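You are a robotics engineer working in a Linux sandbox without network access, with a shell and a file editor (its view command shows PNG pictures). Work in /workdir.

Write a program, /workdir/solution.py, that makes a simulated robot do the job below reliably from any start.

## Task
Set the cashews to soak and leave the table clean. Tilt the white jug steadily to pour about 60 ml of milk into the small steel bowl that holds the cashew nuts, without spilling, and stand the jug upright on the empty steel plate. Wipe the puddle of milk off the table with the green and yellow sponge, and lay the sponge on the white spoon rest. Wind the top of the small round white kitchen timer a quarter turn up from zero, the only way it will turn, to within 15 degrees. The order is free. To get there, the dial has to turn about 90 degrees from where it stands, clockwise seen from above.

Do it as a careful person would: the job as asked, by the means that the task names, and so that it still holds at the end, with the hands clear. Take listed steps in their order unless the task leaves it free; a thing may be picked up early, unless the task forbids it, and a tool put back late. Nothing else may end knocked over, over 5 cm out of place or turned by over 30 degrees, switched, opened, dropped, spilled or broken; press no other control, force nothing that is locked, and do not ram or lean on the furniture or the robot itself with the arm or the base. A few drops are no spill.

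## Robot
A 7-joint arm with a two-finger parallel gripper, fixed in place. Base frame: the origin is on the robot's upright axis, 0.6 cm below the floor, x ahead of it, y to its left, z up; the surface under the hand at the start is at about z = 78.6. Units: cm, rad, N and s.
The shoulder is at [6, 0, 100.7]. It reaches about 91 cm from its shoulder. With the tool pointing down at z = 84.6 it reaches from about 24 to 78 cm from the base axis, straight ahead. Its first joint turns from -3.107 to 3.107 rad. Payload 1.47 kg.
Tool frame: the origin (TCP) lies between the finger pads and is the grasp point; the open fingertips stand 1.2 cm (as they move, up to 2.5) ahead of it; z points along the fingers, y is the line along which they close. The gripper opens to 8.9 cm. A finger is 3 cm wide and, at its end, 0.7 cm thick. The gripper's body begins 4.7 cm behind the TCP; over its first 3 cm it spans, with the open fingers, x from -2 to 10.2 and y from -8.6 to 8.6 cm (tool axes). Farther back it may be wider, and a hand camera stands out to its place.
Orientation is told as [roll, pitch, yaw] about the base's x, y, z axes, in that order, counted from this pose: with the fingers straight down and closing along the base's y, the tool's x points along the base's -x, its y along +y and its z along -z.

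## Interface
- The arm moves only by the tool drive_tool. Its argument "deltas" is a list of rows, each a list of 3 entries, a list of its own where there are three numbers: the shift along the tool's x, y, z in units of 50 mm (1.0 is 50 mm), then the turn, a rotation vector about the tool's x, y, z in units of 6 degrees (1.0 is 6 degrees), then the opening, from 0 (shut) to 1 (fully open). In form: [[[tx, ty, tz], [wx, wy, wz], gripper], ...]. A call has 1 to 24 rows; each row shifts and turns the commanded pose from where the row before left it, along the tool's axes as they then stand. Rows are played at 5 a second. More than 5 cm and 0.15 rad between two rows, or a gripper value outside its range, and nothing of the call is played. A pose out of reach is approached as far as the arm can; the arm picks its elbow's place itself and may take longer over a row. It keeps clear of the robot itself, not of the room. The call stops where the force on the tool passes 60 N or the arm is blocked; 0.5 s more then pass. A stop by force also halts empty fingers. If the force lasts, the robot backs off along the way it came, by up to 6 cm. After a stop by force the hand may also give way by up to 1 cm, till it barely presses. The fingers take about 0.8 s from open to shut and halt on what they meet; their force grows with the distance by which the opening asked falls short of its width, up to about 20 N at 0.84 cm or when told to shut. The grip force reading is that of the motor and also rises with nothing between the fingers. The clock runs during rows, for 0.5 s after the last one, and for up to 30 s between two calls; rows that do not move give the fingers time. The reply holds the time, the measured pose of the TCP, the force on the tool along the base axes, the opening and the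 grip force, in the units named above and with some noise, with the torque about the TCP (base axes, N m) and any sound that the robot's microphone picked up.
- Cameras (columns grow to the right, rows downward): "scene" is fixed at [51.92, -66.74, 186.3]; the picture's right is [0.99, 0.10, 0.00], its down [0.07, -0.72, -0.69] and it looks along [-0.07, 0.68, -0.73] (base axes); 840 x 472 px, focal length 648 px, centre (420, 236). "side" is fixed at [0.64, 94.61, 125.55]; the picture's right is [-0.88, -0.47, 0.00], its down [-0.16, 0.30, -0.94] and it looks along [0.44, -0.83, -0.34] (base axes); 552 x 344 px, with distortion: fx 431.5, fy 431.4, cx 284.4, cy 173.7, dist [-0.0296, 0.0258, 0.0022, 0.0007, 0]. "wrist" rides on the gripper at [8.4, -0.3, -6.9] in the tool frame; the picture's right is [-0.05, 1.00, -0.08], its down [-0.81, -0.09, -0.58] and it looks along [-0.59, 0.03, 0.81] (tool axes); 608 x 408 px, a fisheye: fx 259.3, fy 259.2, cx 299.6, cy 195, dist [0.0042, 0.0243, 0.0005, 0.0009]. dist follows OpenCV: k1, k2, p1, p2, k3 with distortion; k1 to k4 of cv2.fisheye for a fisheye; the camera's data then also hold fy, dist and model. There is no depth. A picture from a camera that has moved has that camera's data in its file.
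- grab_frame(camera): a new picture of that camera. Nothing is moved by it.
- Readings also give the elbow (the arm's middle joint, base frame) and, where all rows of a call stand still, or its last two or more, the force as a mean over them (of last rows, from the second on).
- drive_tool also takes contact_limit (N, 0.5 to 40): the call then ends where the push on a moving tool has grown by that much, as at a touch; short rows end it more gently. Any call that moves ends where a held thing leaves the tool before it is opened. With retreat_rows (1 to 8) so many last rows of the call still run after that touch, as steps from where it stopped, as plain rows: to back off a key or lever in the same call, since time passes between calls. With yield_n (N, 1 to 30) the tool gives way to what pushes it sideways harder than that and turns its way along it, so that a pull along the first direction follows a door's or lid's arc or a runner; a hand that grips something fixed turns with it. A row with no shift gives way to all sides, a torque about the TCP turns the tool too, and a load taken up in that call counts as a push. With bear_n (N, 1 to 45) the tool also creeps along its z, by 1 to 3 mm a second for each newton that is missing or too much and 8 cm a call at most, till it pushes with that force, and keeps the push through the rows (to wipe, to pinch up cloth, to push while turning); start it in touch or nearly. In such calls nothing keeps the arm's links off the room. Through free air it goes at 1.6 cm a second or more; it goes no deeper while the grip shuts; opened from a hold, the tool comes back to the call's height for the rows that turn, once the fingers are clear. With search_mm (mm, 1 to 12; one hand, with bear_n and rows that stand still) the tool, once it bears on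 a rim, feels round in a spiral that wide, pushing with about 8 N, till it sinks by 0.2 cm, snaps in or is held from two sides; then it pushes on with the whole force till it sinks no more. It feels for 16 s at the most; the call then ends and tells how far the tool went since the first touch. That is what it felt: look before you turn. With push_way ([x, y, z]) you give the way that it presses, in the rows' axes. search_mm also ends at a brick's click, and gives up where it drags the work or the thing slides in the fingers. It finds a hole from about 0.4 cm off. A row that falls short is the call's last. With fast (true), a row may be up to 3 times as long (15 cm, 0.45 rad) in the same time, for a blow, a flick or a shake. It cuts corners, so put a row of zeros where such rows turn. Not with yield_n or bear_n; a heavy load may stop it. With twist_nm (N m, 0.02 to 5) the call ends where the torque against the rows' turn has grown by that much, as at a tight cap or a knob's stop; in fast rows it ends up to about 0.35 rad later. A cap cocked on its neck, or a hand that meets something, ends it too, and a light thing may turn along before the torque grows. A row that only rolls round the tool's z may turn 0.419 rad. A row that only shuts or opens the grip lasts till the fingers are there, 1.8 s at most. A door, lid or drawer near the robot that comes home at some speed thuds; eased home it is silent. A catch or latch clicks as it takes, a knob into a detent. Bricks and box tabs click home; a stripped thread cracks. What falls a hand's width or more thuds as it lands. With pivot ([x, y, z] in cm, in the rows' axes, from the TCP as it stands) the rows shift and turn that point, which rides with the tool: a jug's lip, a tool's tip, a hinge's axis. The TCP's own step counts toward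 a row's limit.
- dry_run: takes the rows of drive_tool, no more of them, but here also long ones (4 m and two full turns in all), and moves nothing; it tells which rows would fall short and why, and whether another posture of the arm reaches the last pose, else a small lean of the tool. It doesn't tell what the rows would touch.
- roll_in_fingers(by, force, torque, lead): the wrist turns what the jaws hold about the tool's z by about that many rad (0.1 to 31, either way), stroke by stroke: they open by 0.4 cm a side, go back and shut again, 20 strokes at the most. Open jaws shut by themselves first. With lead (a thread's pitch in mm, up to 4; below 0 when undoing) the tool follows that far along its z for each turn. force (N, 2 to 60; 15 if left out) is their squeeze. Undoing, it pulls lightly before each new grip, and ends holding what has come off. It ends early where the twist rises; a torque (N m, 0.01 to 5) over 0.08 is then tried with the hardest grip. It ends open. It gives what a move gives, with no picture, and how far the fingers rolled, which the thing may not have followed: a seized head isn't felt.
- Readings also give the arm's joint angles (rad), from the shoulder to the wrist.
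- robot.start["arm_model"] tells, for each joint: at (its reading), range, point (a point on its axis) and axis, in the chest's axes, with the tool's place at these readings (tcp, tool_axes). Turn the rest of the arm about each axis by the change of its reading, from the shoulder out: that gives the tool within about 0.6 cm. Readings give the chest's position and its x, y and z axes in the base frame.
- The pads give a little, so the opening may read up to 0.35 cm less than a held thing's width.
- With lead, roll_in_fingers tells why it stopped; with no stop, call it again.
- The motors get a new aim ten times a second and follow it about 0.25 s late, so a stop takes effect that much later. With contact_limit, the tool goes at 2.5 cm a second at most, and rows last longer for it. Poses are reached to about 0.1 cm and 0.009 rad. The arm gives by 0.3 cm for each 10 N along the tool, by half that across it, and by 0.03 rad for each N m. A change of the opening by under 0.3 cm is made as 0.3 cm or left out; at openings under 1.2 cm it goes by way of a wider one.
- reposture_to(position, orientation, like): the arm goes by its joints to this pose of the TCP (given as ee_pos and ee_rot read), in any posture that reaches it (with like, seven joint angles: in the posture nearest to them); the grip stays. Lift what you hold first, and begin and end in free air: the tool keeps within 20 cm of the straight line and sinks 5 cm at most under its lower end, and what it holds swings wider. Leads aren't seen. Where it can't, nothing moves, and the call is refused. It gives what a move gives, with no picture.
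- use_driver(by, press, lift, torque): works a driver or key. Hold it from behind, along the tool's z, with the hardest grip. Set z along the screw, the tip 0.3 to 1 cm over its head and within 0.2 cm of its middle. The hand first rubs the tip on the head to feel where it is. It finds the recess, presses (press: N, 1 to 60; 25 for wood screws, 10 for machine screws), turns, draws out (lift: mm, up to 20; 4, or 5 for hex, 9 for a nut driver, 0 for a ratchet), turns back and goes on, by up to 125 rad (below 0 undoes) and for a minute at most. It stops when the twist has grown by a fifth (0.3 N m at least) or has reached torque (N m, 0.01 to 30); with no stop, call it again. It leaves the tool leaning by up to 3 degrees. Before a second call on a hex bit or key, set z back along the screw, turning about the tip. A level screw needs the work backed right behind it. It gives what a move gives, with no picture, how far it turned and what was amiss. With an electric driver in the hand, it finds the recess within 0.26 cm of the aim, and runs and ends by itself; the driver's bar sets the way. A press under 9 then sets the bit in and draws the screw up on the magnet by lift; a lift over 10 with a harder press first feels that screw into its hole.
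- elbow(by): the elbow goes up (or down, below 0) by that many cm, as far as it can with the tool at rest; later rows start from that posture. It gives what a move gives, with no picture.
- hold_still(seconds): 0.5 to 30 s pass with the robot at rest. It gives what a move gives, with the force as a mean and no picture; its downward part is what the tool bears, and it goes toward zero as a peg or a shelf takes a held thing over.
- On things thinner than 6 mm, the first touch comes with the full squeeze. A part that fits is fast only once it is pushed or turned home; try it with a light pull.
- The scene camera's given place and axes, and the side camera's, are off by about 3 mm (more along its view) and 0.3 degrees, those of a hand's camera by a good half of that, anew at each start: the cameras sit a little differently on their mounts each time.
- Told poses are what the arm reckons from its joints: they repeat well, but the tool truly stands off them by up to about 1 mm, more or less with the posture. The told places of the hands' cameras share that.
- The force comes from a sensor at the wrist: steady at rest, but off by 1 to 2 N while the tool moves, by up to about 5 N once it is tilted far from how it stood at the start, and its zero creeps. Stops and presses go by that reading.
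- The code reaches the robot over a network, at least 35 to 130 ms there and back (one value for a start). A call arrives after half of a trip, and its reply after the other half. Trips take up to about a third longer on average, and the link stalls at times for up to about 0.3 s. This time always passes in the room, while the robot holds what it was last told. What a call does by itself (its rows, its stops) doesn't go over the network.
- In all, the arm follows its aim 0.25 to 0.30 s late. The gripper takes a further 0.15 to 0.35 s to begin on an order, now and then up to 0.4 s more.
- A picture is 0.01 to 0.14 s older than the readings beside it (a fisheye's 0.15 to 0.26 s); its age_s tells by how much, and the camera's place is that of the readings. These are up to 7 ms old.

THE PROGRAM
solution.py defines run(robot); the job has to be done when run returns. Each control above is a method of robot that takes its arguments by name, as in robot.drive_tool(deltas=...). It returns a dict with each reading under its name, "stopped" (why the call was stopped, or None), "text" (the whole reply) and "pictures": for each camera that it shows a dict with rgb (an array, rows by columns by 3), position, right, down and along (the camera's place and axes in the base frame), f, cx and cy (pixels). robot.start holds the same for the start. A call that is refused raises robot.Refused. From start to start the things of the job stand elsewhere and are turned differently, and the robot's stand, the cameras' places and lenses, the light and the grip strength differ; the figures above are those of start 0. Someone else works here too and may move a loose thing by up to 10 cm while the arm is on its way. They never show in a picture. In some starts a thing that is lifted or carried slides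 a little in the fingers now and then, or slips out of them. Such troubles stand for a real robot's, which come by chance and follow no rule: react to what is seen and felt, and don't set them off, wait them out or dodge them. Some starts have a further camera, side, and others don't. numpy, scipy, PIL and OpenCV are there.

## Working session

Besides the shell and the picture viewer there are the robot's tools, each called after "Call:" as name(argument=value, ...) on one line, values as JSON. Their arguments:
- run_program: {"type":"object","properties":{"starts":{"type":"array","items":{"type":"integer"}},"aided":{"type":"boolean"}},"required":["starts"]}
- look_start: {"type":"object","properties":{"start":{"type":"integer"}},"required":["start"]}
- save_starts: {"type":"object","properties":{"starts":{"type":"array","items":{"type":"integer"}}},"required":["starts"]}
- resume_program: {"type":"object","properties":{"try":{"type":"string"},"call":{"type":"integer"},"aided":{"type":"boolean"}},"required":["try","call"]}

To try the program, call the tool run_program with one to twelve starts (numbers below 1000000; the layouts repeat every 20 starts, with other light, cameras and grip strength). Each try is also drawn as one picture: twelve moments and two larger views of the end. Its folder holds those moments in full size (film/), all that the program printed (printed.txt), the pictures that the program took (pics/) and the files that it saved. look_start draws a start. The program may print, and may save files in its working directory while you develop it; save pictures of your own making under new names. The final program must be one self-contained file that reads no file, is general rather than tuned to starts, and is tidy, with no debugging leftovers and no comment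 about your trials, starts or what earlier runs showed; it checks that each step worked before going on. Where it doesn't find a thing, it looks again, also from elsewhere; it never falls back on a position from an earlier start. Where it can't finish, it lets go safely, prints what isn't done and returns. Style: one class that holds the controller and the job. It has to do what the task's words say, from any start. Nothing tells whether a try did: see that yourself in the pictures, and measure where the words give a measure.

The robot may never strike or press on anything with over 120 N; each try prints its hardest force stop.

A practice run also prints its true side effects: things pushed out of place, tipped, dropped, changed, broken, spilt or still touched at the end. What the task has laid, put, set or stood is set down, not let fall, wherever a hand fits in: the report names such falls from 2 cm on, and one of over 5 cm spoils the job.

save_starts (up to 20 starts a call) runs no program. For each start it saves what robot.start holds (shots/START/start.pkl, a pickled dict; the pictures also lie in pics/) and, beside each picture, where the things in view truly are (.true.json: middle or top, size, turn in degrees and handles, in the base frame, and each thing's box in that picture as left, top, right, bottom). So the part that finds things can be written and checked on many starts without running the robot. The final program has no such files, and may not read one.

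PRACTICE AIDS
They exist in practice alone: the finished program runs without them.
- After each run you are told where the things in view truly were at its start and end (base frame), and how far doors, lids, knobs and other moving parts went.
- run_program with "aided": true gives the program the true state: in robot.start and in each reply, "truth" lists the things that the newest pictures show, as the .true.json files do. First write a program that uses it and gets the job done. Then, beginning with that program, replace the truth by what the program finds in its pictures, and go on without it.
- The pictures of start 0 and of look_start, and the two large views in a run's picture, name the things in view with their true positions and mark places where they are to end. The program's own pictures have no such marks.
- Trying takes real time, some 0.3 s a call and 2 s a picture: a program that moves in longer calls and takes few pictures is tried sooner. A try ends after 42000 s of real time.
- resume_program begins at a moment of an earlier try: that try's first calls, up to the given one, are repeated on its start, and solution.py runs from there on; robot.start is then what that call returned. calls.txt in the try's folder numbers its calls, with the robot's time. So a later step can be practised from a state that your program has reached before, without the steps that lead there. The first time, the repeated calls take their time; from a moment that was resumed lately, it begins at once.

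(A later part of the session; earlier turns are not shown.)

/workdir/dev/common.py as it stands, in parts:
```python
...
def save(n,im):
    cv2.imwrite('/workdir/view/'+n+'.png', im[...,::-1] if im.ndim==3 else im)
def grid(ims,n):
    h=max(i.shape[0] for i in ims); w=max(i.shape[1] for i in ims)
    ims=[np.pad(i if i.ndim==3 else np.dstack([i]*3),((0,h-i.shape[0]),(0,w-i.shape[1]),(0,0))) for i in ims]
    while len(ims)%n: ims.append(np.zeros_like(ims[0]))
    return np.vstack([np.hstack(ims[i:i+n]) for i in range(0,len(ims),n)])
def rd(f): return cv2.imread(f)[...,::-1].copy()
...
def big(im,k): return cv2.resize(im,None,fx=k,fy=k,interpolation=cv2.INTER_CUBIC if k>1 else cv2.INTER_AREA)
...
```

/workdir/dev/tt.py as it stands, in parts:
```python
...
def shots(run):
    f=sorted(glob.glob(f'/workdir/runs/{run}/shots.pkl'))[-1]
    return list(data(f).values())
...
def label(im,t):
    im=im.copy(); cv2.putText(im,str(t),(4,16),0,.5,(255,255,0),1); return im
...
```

```bash
cd /workdir/dev; mkdir -p old/v7; cp p*.py old/v7/
for s in 95 97 98; do echo == $s; grep "check_hold\|grip_jug\|pour_milk ->\|touch_down" ../runs/035_start$s/log.txt | sed 's/ fit .*//' | awk '$1<400' | grep -v "op 4\.\|4\.[6-9][0-9]* [5-7]\.[0-9]$" | cut -c1-120; done
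python - <<'E'
from tt import *
out=[]
for s in range(89,101):
    S=shots(f'035_start{s}'); L=[p for p in S if p['by']==['splash']]
    out.append(label(big(L[1]['rgb'],.75),s))
save('a',grid(out,3))
out=[]
for s in range(89,101):
    F=sorted(glob.glob(f'/workdir/runs/035_start{s}/film/*')); out.append(label(big(rd(F[-1])[20:380],.72),s))
save('b',grid(out,3))
E
```

```text
== 95
60.5 #9 grip_jug ->  6.04 7.24 27.7 [-0.1, 1.0, 0.0]
63.7 #10 check_hold -> False [-0.03, -0.04, -6.04, 0.0, 0.0, 0.0] op 7.24 27.9
66.6 #11 check_hold -> True [-1.39, -0.04, -6.99, 0.01, -0.24, 0.0] op 6.89 28.0
72.2 #12 check_hold -> True [-1.87, -0.04, -9.49, 0.07, -0.19, 0.0] op 6.07 27.8
85.3 #14 check_hold -> False [-1.87, -0.04, -9.49, 0.07, -0.19, 0.0] op 6.07 28.0
92.7 #15 check_hold -> False [-1.87, -0.04, -9.49, 0.07, -0.19, 0.0] op 6.07 28.0
96.7 #15 touch_down ->  9.47 [-0.4, -0.2, -4.2] 6.07 28.4
124.8 #19 grip_jug ->  6.01 7.24 28.5 [0.4, -0.8, -0.2]
127.6 #20 check_hold -> False [-0.05, -0.03, -6.0, 0.0, -0.0, -0.0] op 7.24 28.1
140.1 #22 check_hold -> False [-0.05, -0.03, -6.0, 0.0, -0.0, -0.0] op 7.24 28.2
146.7 #24 check_hold -> False [-0.05, -0.03, -6.0, 0.0, -0.0, -0.0] op 7.24 27.9
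156.2 #24 pour_milk -> 
164.3 #26 check_hold -> False [-0.05, -0.03, -6.0, 0.0, -0.0, -0.0] op 7.24 28.1
167.5 #26 touch_down ->  7.33 [-0.5, -0.3, -4.8] 7.0 27.6
== 97
62.1 #9 grip_jug ->  6.05 7.24 27.7 [-0.8, 0.4, 1.6]
64.9 #10 check_hold -> True [0.05, 0.03, -9.17, -0.11, -0.01, 0.0] op 6.12 28.0
66.5 #11 check_hold -> False [0.05, 0.03, -9.17, -0.11, -0.01, 0.0] op 6.12 27.9
68.3 #11 touch_down ->  8.99 [0.2, 0.2, -2.4] 6.12 28.1
98.9 #15 grip_jug ->  6.11 7.24 28.3 [0.3, 0.0, 0.0]
101.7 #16 check_hold -> True [0.13, -0.05, -9.01, -0.19, 0.03, -0.0] op 6.09 27.9
103.2 #17 check_hold -> False [0.13, -0.05, -9.01, -0.19, 0.03, -0.0] op 6.09 28.1
105.1 #17 touch_down ->  8.94 [-0.1, 0.3, -0.5] 6.09 27.5
140.7 #21 grip_jug ->  6.01 7.56 27.3 [0.6, 0.2, 3.0]
143.4 #22 check_hold -> True [2.82, -0.53, -6.81, -0.29, 0.44, -0.16] op 7.56 27.4
145.6 #23 check_hold -> False [2.82, -0.53, -6.81, -0.29, 0.44, -0.16] op 7.56 27.5
151.4 #23 touch_down ->  6.49 [0.1, 1.3, -3.0] 7.56 27.2
187.6 #27 grip_jug ->  5.99 7.56 27.2 [1.0, 0.4, 4.1]
190.3 #28 check_hold -> False [0.05, -0.66, -5.98, -0.19, 0.05, -0.21] op 7.56 27.7
204.4 #30 check_hold -> True [1.55, -0.93, -7.22, 0.07, 0.37, -0.3] op 7.56 27.3
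214.2 #31 check_hold -> True [-0.35, -0.53, -5.61, -0.21, -0.02, -0.17] op 7.56 27.6
219.3 #31 touch_down ->  6.12 [0.8, 0.4, -3.0] 7.56 27.5
255.2 #35 grip_jug ->  5.91 7.63 27.1 [1.1, 0.6, 2.9]
258.0 #36 check_hold -> False [0.07, -0.72, -5.88, -0.19, 0.04, -0.22] op 7.56 27.3
272.2 #38 check_hold -> False [0.07, -0.72, -5.88, -0.19, 0.04, -0.22] op 7.56 27.7
278.8 #40 check_hold -> False [0.07, -0.72, -5.88, -0.19, 0.04, -0.22] op 7.56 27.8
288.1 #40 pour_milk -> 
297.5 #42 check_hold -> True [0.15, -0.49, -5.96, -0.2, 0.04, -0.15] op 7.56 27.4
302.0 #42 touch_down ->  6.5 [1.0, 0.3, -2.8] 7.56 27.8
== 98
63.1 #9 grip_jug ->  6.01 7.24 28.0 [0.0, 0.2, 0.5]
65.8 #10 check_hold -> True [0.08, 0.03, -9.03, 0.16, 0.04, -0.0] op 6.08 27.9
67.2 #11 check_hold -> False [0.08, 0.03, -9.03, 0.16, 0.04, -0.0] op 6.08 28.0
68.8 #11 touch_down ->  9.04 [0.2, 0.2, 0.4] 6.08 27.7
102.1 #15 grip_jug ->  6.05 7.24 28.0 [-0.2, 0.2, 0.8]
104.8 #16 check_hold -> True [-0.06, 0.02, -9.02, 0.09, 0.0, 0.0] op 6.12 27.7
106.2 #17 check_hold -> False [-0.06, 0.02, -9.02, 0.09, 0.0, 0.0] op 6.12 28.1
107.9 #17 touch_down ->  8.98 [-0.6, 0.4, 0.7] 6.12 27.7
145.7 #21 grip_jug ->  5.99 7.64 26.9 [0.0, 0.7, 3.6]
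148.4 #22 check_hold -> False [0.03, -0.86, -5.92, -0.19, 0.05, -0.22] op 7.64 26.7
168.8 #24 check_hold -> False [0.03, -0.86, -5.92, -0.19, 0.05, -0.22] op 7.64 27.3
175.2 #26 check_hold -> False [0.03, -0.86, -5.92, -0.19, 0.05, -0.22] op 7.64 27.1
184.5 #26 pour_milk -> 
194.3 #28 check_hold -> False [0.03, -0.86, -5.92, -0.19, 0.05, -0.22] op 7.64 27.7
198.9 #28 touch_down ->  6.42 [-0.2, 1.0, -1.6] 7.64 27.1
```

View /workdir/view/a.png

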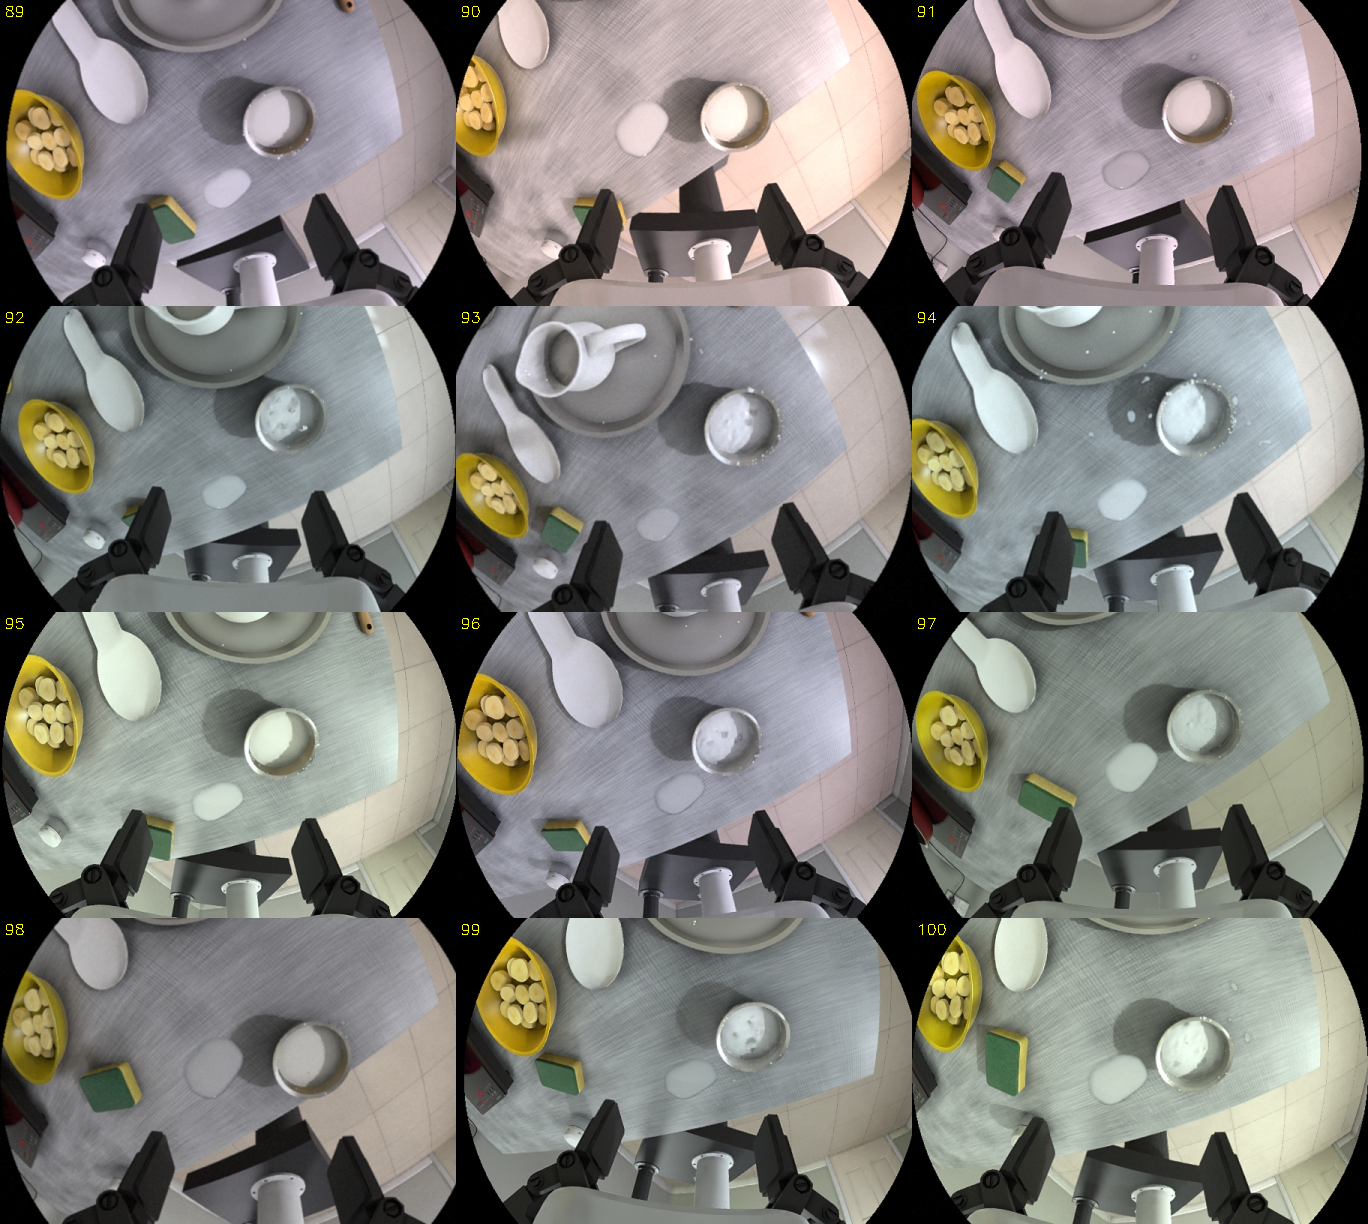

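View /workdir/view/b.png

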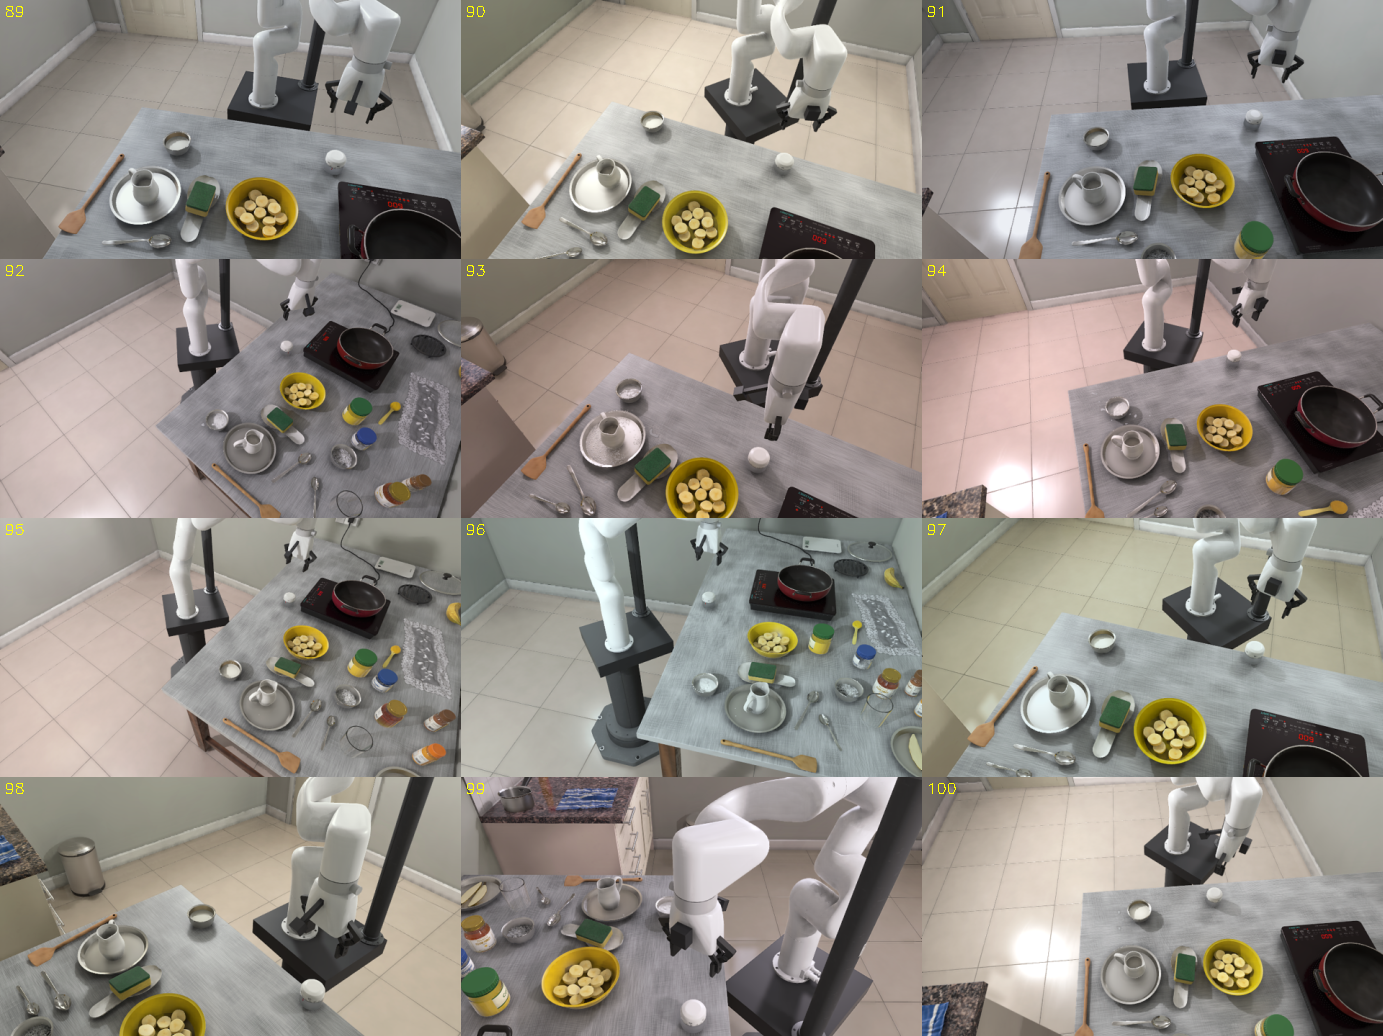

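```bash
cd /workdir/dev; ls; wc -l p*.py; cat build.sh; cat p0_head.py
```

```text
build.sh
common.py
dbg.py
e1.py
e2.py
e3.py
e4.py
e5.py
e6.py
ed.py
ends.py
ev.py
held.pkl
held28.pkl
o.txt
o0.txt
o1.txt
old
p0_head.py
p1_vision.py
p2_arm.py
p3_job.py
pud.py
t1.py
t10.py
t11.py
t12.py
t13.py
t14.py
t15.py
t16.py
t17.py
t18.py
t19.py
t2.py
t20.py
t21.py
t22.py
t23.py
t24.py
t25.py
t26.py
t27.py
t28.py
t29.py
t3.py
t30.py
t4.py
t5.py
t6.py
t7.py
t8.py
t9.py
tt.py
vol.py
x1.py
x10.py
x11.py
x12.py
x13.py
x2.py
x3.py
x4.py
x5.py
x6.py
x7.py
x8.py
x9.py
xb.py
xbase.py
  271 p0_head.py
  356 p1_vision.py
   46 p2_arm.py
  812 p3_job.py
    1 pud.py
 1486 total
#!/bin/sh
# build.sh [extra files]: final = no args; dev = dbg.py
cd /workdir/dev; cat p0_head.py p1_vision.py p2_arm.py p3_job.py "$@" > ../solution.py; python -c "import ast;ast.parse(open('/workdir/solution.py').read())"
"""Soak the cashews, wipe up the puddle and wind the timer.

Things are found by matching their outlines to the edges in pictures. The place of a thing
and the pose of the hand are both (x, y, z, yaw, lean, roll): a thing's origin is in its foot,
the hand's at the TCP with x towards the camera and z up the wrist. Leaning tips z towards -x,
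rolling towards -y. Units: cm, rad, N, ml.
"""
from contextlib import suppress
from itertools import cycle, product
from types import SimpleNamespace

import cv2
import numpy as np
from scipy.spatial.transform import Rotation

AHEAD, LEFT, UP, YAW, LEAN, ROLL = np.eye(6)
HALF_TURN = np.diag([-1.0, -1.0, 1.0])
HAND_TO_TOOL = np.array([1.0, -1.0, -1.0])
FULL_OPENING = 8.9
OPENING_PLAY = 0.11  # a greater change of the opening tells of a slide
PALM_DEPTH = 4.7
NOMINAL_TABLE = 78.2
CRUISE_HEIGHT = 19.0
CARRY_GAP = 3.0
CAMERA_EYE = np.array([8.4, 0.0, 6.9])

# The least score at which a thing counts as seen, in the order in which things are sought.
GOOD_FIT = {"yellow bowl": 0.45, "sponge": 0.5, "spoon rest": 0.45, "plate": 0.3, "jug": 0.3,
            "timer": 0.33, "bowl": 0.37}
GOOD_SHORE = 0.35
LANDMARKS = ("yellow bowl", "sponge", "spoon rest")

# Rounds of views over the table, as (bearing in degrees, lean of the hand).
SURVEYS = (((75, 0), (55, 0.42), (25, 0), (0, 0.42), (-30, 0)),
           ((-50, 0.2), (-20, 0.35), (5, 0), (30, 0.35), (55, 0), (85, 0.2)),
           ((100, 0), (70, 0.3), (40, 0.1), (15, 0.3), (-15, 0.1), (-55, 0)))

# The jug's x axis points to its handle. Its wall is listed as (height, outer radius).
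JUG_WALL = np.array([(0, 2.72), (1, 3.1), (2, 3.42), (3, 3.68), (3.6, 3.75), (4.4, 3.68),
                     (5, 3.52), (6, 3.27), (7, 3.05), (8, 2.9), (9, 2.95), (10, 3.08)])
JUG_HANDLE = np.array([(3.1, 8.2), (4.2, 8.65), (5.3, 8.65), (6.3, 8.15), (6.95, 7.3), (7.15, 6.3),
                       (6.85, 5.1), (6.0, 3.9), (4.9, 3.05), (3.7, 2.7)])
JUG_HEIGHT, JUG_FLOOR, JUG_THICKNESS, JUG_LIP = 10.0, 0.5, 0.28, 3.9
JUG_BELLY, JUG_GRASP, JUG_SLANT = 3.75, 6.0, 0.23
JUG_FACET = np.pi / 16  # at this turn the pads lie flat on the wall
LIP_HEAD = 0.98  # how far the milk stands over the lip while it runs
PORTION, LEAST_PORTION = 60.0, 50.0
BOWL_RADIUS, BOWL_HEIGHT = 4.77, 3.9
PLATE_FLOOR = 0.4
SPONGE_SIZE = np.array([9.4, 6.35, 3.15])
SPONGE_GRASP = 2.8
REST_HEIGHT = 1.5
TIMER_RADIUS, TIMER_HEIGHT = 3.1, 6.1
WIND, NUMERAL_STEP = np.radians(90), np.radians(60)

# The ways in which a fit may change a place.
ON_TABLE = (AHEAD, LEFT, 0.2 * YAW)
ANY_HEIGHT = (*ON_TABLE, UP)
SLIDING = (AHEAD, UP, 0.2 * YAW)
TIPPING = 0.2 * LEAN + 1.2 * AHEAD


# ---------------------------------------------------------------- geometry

def heading(yaw):
    """A level step of 1 cm, to be added to a place."""
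    return np.cos(yaw) * AHEAD + np.sin(yaw) * LEFT


def bearing(vector):
    return np.arctan2(vector[1], vector[0])


def wrap(angle, period=2 * np.pi):
    return (angle + period / 2) % period - period / 2


def apart(a, b):
    """Distance in the table's plane."""
    return np.linalg.norm(np.asarray(a)[..., :2] - np.asarray(b)[..., :2], axis=-1)


def turned(place, yaw, lean=0.0):
    return np.r_[place[:3], yaw, lean, 0.0]


def standing(place, height, yaw=0.0):
    return np.r_[place[:2], height, yaw, 0.0, 0.0]


def axes_of(place):
    return Rotation.from_euler("ZYX", place[3:] * (1, -1, 1)).as_matrix()


def place_with(position, axes, near):
    """The place that has these axes, with its yaw counted near a given one."""
    yaw, pitch, roll = Rotation.from_matrix(axes).as_euler("ZYX")
    return np.r_[position, near + wrap(yaw - near), -pitch, roll]


def spun(a, b, angle):
    return (np.cos(angle) * a - np.sin(angle) * b, np.sin(angle) * a + np.cos(angle) * b) if angle.any() else (a, b)


def placed(points, places):
    """Points of a thing in the base frame, for one place or for an array of places."""
    x, y, z = np.asarray(points, np.float32).T
    px, py, pz, yaw, lean, roll = np.moveaxis(np.asarray(places, np.float32)[..., None], -2, 0)
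    y, z = spun(y, z, roll)
    x, z = spun(x, z, lean)
    x, y = spun(x, y, yaw)
    return np.stack([px + x, py + y, pz + z], -1)


def bringing(part, place):
    """The place of a whole that brings a part, given in the whole's frame, to this place."""
    axes = axes_of(place) @ axes_of(part).T
    return place_with(place[:3] - axes @ part[:3], axes, place[3])


def between(start, goal, step=4.0, turn=0.14):
    """Evenly spaced poses that lead to the goal."""
    change = goal - start
    count = np.ceil(max(np.linalg.norm(change[:3]) / step, np.linalg.norm(change[3:]) / turn, 1))
    return np.linspace(start, goal, int(count) + 1)[1:]


def ring(radius, z, count=32):
    angle = np.linspace(0, 2 * np.pi, count + 1)
    return np.stack([radius * np.cos(angle), radius * np.sin(angle), np.full(count + 1, z)], -1)


def disc(radius, z):
    return np.vstack([[(0, 0, z)], ring(radius / 2, z, 5)[1:], ring(radius, z, 10)[1:]])


def box(low, high):
    return np.array(np.meshgrid(*zip(low, high)), float).reshape(3, -1).T


def line(corners, spacing):
    """Evenly spaced points along a polyline."""
    corners = np.asarray(corners, float)
    run = np.r_[0, np.cumsum(np.linalg.norm(np.diff(corners, axis=0), axis=1))]
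    at = np.linspace(0, run[-1], max(2, int(round(run[-1] / spacing)) + 1))
    return np.stack([np.interp(at, run, column) for column in corners.T], -1)


def grid_around(centre, radius, step):
    ticks = np.arange(-int(radius / step), int(radius / step) + 1) * step
    points = np.stack(np.meshgrid(ticks, ticks, [0.0]), -1).reshape(-1, 3)
    return points[np.linalg.norm(points, axis=1) <= radius] + np.asarray(centre)[:3]


# ---------------------------------------------------------------- shapes

def shape(lines, tone, patch, solids=(), posts=(), yaws=range(0, 360, 360), belts=(), skin=()):
    """lines: edges seen from any side; patch: points that show the tone; solids: convex parts
    that make the silhouette; posts: (x, y, height, radius) to keep clear of; yaws: turns to try;
    belts: lines round an upright wall, of which only the near side is seen; skin: points that pads may touch."""
    return SimpleNamespace(lines=lines, tone=tone, patch=patch, solids=list(solids), belts=belts, skin=skin,
                           posts=np.reshape(posts, (-1, 4)), yaws=np.radians(yaws), period=np.radians(yaws.stop))


def spout_bulge(angle, z):
    """How far the spout stands out of the jug's round wall."""
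    rise = np.clip((z - 7.8) / (JUG_HEIGHT - 7.8), 0, 1) ** 1.3
    return (JUG_LIP - JUG_WALL[-1, 1]) * rise * np.exp(-(wrap(angle - np.pi) / 0.4) ** 2)


def jug_bore(angle, z):
    return np.interp(z, *JUG_WALL.T) - JUG_THICKNESS + spout_bulge(angle, z)


def jug_shape():
    mouth = jug_bore(np.linspace(0, 2 * np.pi, 49), JUG_HEIGHT)
    rims = [ring(mouth + JUG_THICKNESS, JUG_HEIGHT - 0.1, 48), ring(mouth, JUG_HEIGHT - 0.05, 48)]
    hoops = [ring(radius, z) for z, radius in JUG_WALL]
    body = [np.vstack(hoops[:8]), np.vstack(hoops[7:10]), np.vstack([hoops[9], rims[0]])]
    spine = np.insert(JUG_HANDLE, 1, 0, axis=1)
    knot = np.vstack([box((-0.28, -0.55, -0.28), (0.28, 0.55, 0.28)),
                      np.diag([0.44, 0.63, 0.44]), -np.diag([0.44, 0.63, 0.44])])
    handle = [np.vstack([a + knot, b + knot]) for a, b in zip(spine, spine[1:])]
    sides = [spine[:7] + (0, y, 0) for y in (-0.62, 0.62)]
    return shape(rims + sides, "pale", np.vstack([disc(2.5, 8), spine[1:6]]), body + handle,
                 [(0, 0, JUG_HEIGHT, JUG_LIP), (5.5, 0, 9.2, 2.2)], range(0, 360, 12),
                 skin=np.vstack([ring(radius, z) for z, radius in line(JUG_WALL, 0.1)]))


def rest_shape():
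    """The spoon rest, with its origin under the middle of its wide end. Its edge is listed as
    (x, half width, height on the left, height on the right)."""
    x, y, left, right = np.array([
        (5.75, 0, 1.15, 1.15), (5.4, 1.7, 1.05, 1.2), (4.7, 3.15, 0.95, 1.25), (3.2, 4.2, 0.8, 1.25),
        (1.5, 4.7, 0.7, 1.2), (-0.2, 4.78, 0.6, 1.1), (-2.1, 4.6, 0.5, 1.0), (-4.05, 3.9, 0.85, 0.95),
        (-5.35, 3.0, 1.4, 1.05), (-6.25, 2.43, 1.65, 1.2), (-14.2, 2.38, 1.45, 0.75), (-15.3, 1.7, 1.25, 0.75),
        (-15.9, 0.8, 1.05, 0.85)]).T
    edge = np.vstack([np.c_[x, y, left], np.c_[x, -y, right][::-1]])
    patch = np.vstack([disc(3.6, 1.0), line([(-6, 0, 1), (-14, 0, 1)], 1.2)])
    return shape([edge], "white", patch, [], [(0, 0, 2.8, 5.6), (-8, 0, 2.8, 3), (-13, 0, 2.8, 3)], range(0, 360, 8))


def sponge_shape(size, tone):
    x, y = size[:2] / 2
    quarter = np.array([(x, y - 0.6), (x - 0.6, y)])
    corners = np.vstack([quarter, quarter[::-1] * (-1, 1), -quarter, quarter[::-1] * (1, -1), quarter[:1]])
    top, foot = (np.insert(corners, 2, z, axis=1) for z in (size[2] - 0.15, 0.15))
    return shape([top], tone, disc(0.75, size[2]) * (x, y, 1), [np.vstack([top, foot, line(foot, 1.5)])],
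                 [(side * (x - y), 0, size[2], 1.3 * y) for side in (-1, 0, 1)], range(0, 180, 12),
                 skin=line(top, 0.3))


def timer_shape():
    hoops = [ring(2.9, 0), ring(TIMER_RADIUS, 0.5), ring(TIMER_RADIUS, 5.0), ring(2.8, 5.7),
             ring(2.25, TIMER_HEIGHT + 0.1)]
    return shape([ring(2.85, 5.7)], "white", disc(1.9, TIMER_HEIGHT), [np.vstack(hoops)],
                 (0, 0, TIMER_HEIGHT, TIMER_RADIUS), belts=[ring(TIMER_RADIUS, 3.52)])


def vessel_shape(rings, tone, patch):
    radius, height = np.max(rings, 0)
    return shape([ring(*hoop, 48) for hoop in rings], tone, patch, [], (0, 0, height + 0.4, radius))


SHAPES = {
    "jug": jug_shape(),
    "spoon rest": rest_shape(),
    "timer": timer_shape(),
    "sponge": sponge_shape(SPONGE_SIZE, "green"),
    "bowl": vessel_shape([(4.85, 3.7), (4.25, 3.5)], "nutty", disc(2.4, 1.6)),
    "plate": vessel_shape([(10.45, 2.0), (9.75, 1.9), (9.0, 0.2)], "plain", disc(6.5, PLATE_FLOOR)),
    "yellow bowl": vessel_shape([(10.05, 4.6), (9.4, 5.4)], "yellow", ring(9.0, 4.8, 12)),
}
PUDDLE = shape([ring(1, 0.05) * (4.6, 3.35, 1)], "plain", disc(1, 0.1) * (3.3, 2.1, 1), yaws=range(0, 180, 20))
WRIST_BODY = box((-6, -4.5, 5), (5, 4.5, 16))
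CAMERA_BODY = box((3, -2.5, 4.7), (10.8, 2.5, 12))


def finger_reach(opening):
    """How far the fingertips stand ahead of the TCP."""
    return np.interp(opening, [0, 3, 5.2, 6.2, 7.2, FULL_OPENING], [2.5, 2.45, 2.2, 2.0, 1.75, 1.2])


def width_between_pads(form, place, opening):
    """How wide a thing is where the pads meet it; its place is in the hand's frame."""
    x, y, z = placed(form.skin, place).T
    return np.ptp(np.r_[0, y[(np.abs(x) < 1.5) & (np.abs(z + finger_reach(opening) - 2) < 2)]])


def tipped(place, lean):
    """A place in the hand's frame, swung about the fingertips."""
    arm = -1.8 - place[2]
    return place + lean * LEAN + arm * np.sin(lean) * AHEAD + arm * (1 - np.cos(lean)) * UP


def pads_shape():
    """The edges of the open pads that the wrist camera sees against the room."""
    edge = np.insert([(-1.5, 2.4), (-1.5, -0.95), (-1.25, -1.2), (1.2, -1.2)], 1, FULL_OPENING / 2, axis=1)
    return shape([edge, edge * (1, -1, 1)], "any", edge)


def hand_solids(opening):
    """Convex parts of the gripper in the hand's frame."""
    gap, tip = opening / 2, -finger_reach(opening)
    finger = box((-1.55, gap, tip), (1.55, gap + 1.0, tip + 4))
    link = np.vstack([box((-1.7, gap + 0.3, tip + 3.8), (1.7, gap + 2.2, 4.7)),
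                      box((-1.7, gap, tip + 5.3), (1.7, gap + 4.2, 7.5))])
    palm = [box((-2.0, y, 4.6), (3.0, y + 2.2, 7.5)) for y in (-4.4, -2.2, 0, 2.2)]
    return [part * (1, side, 1) for part in (finger, link) for side in (-1, 1)] + palm
```

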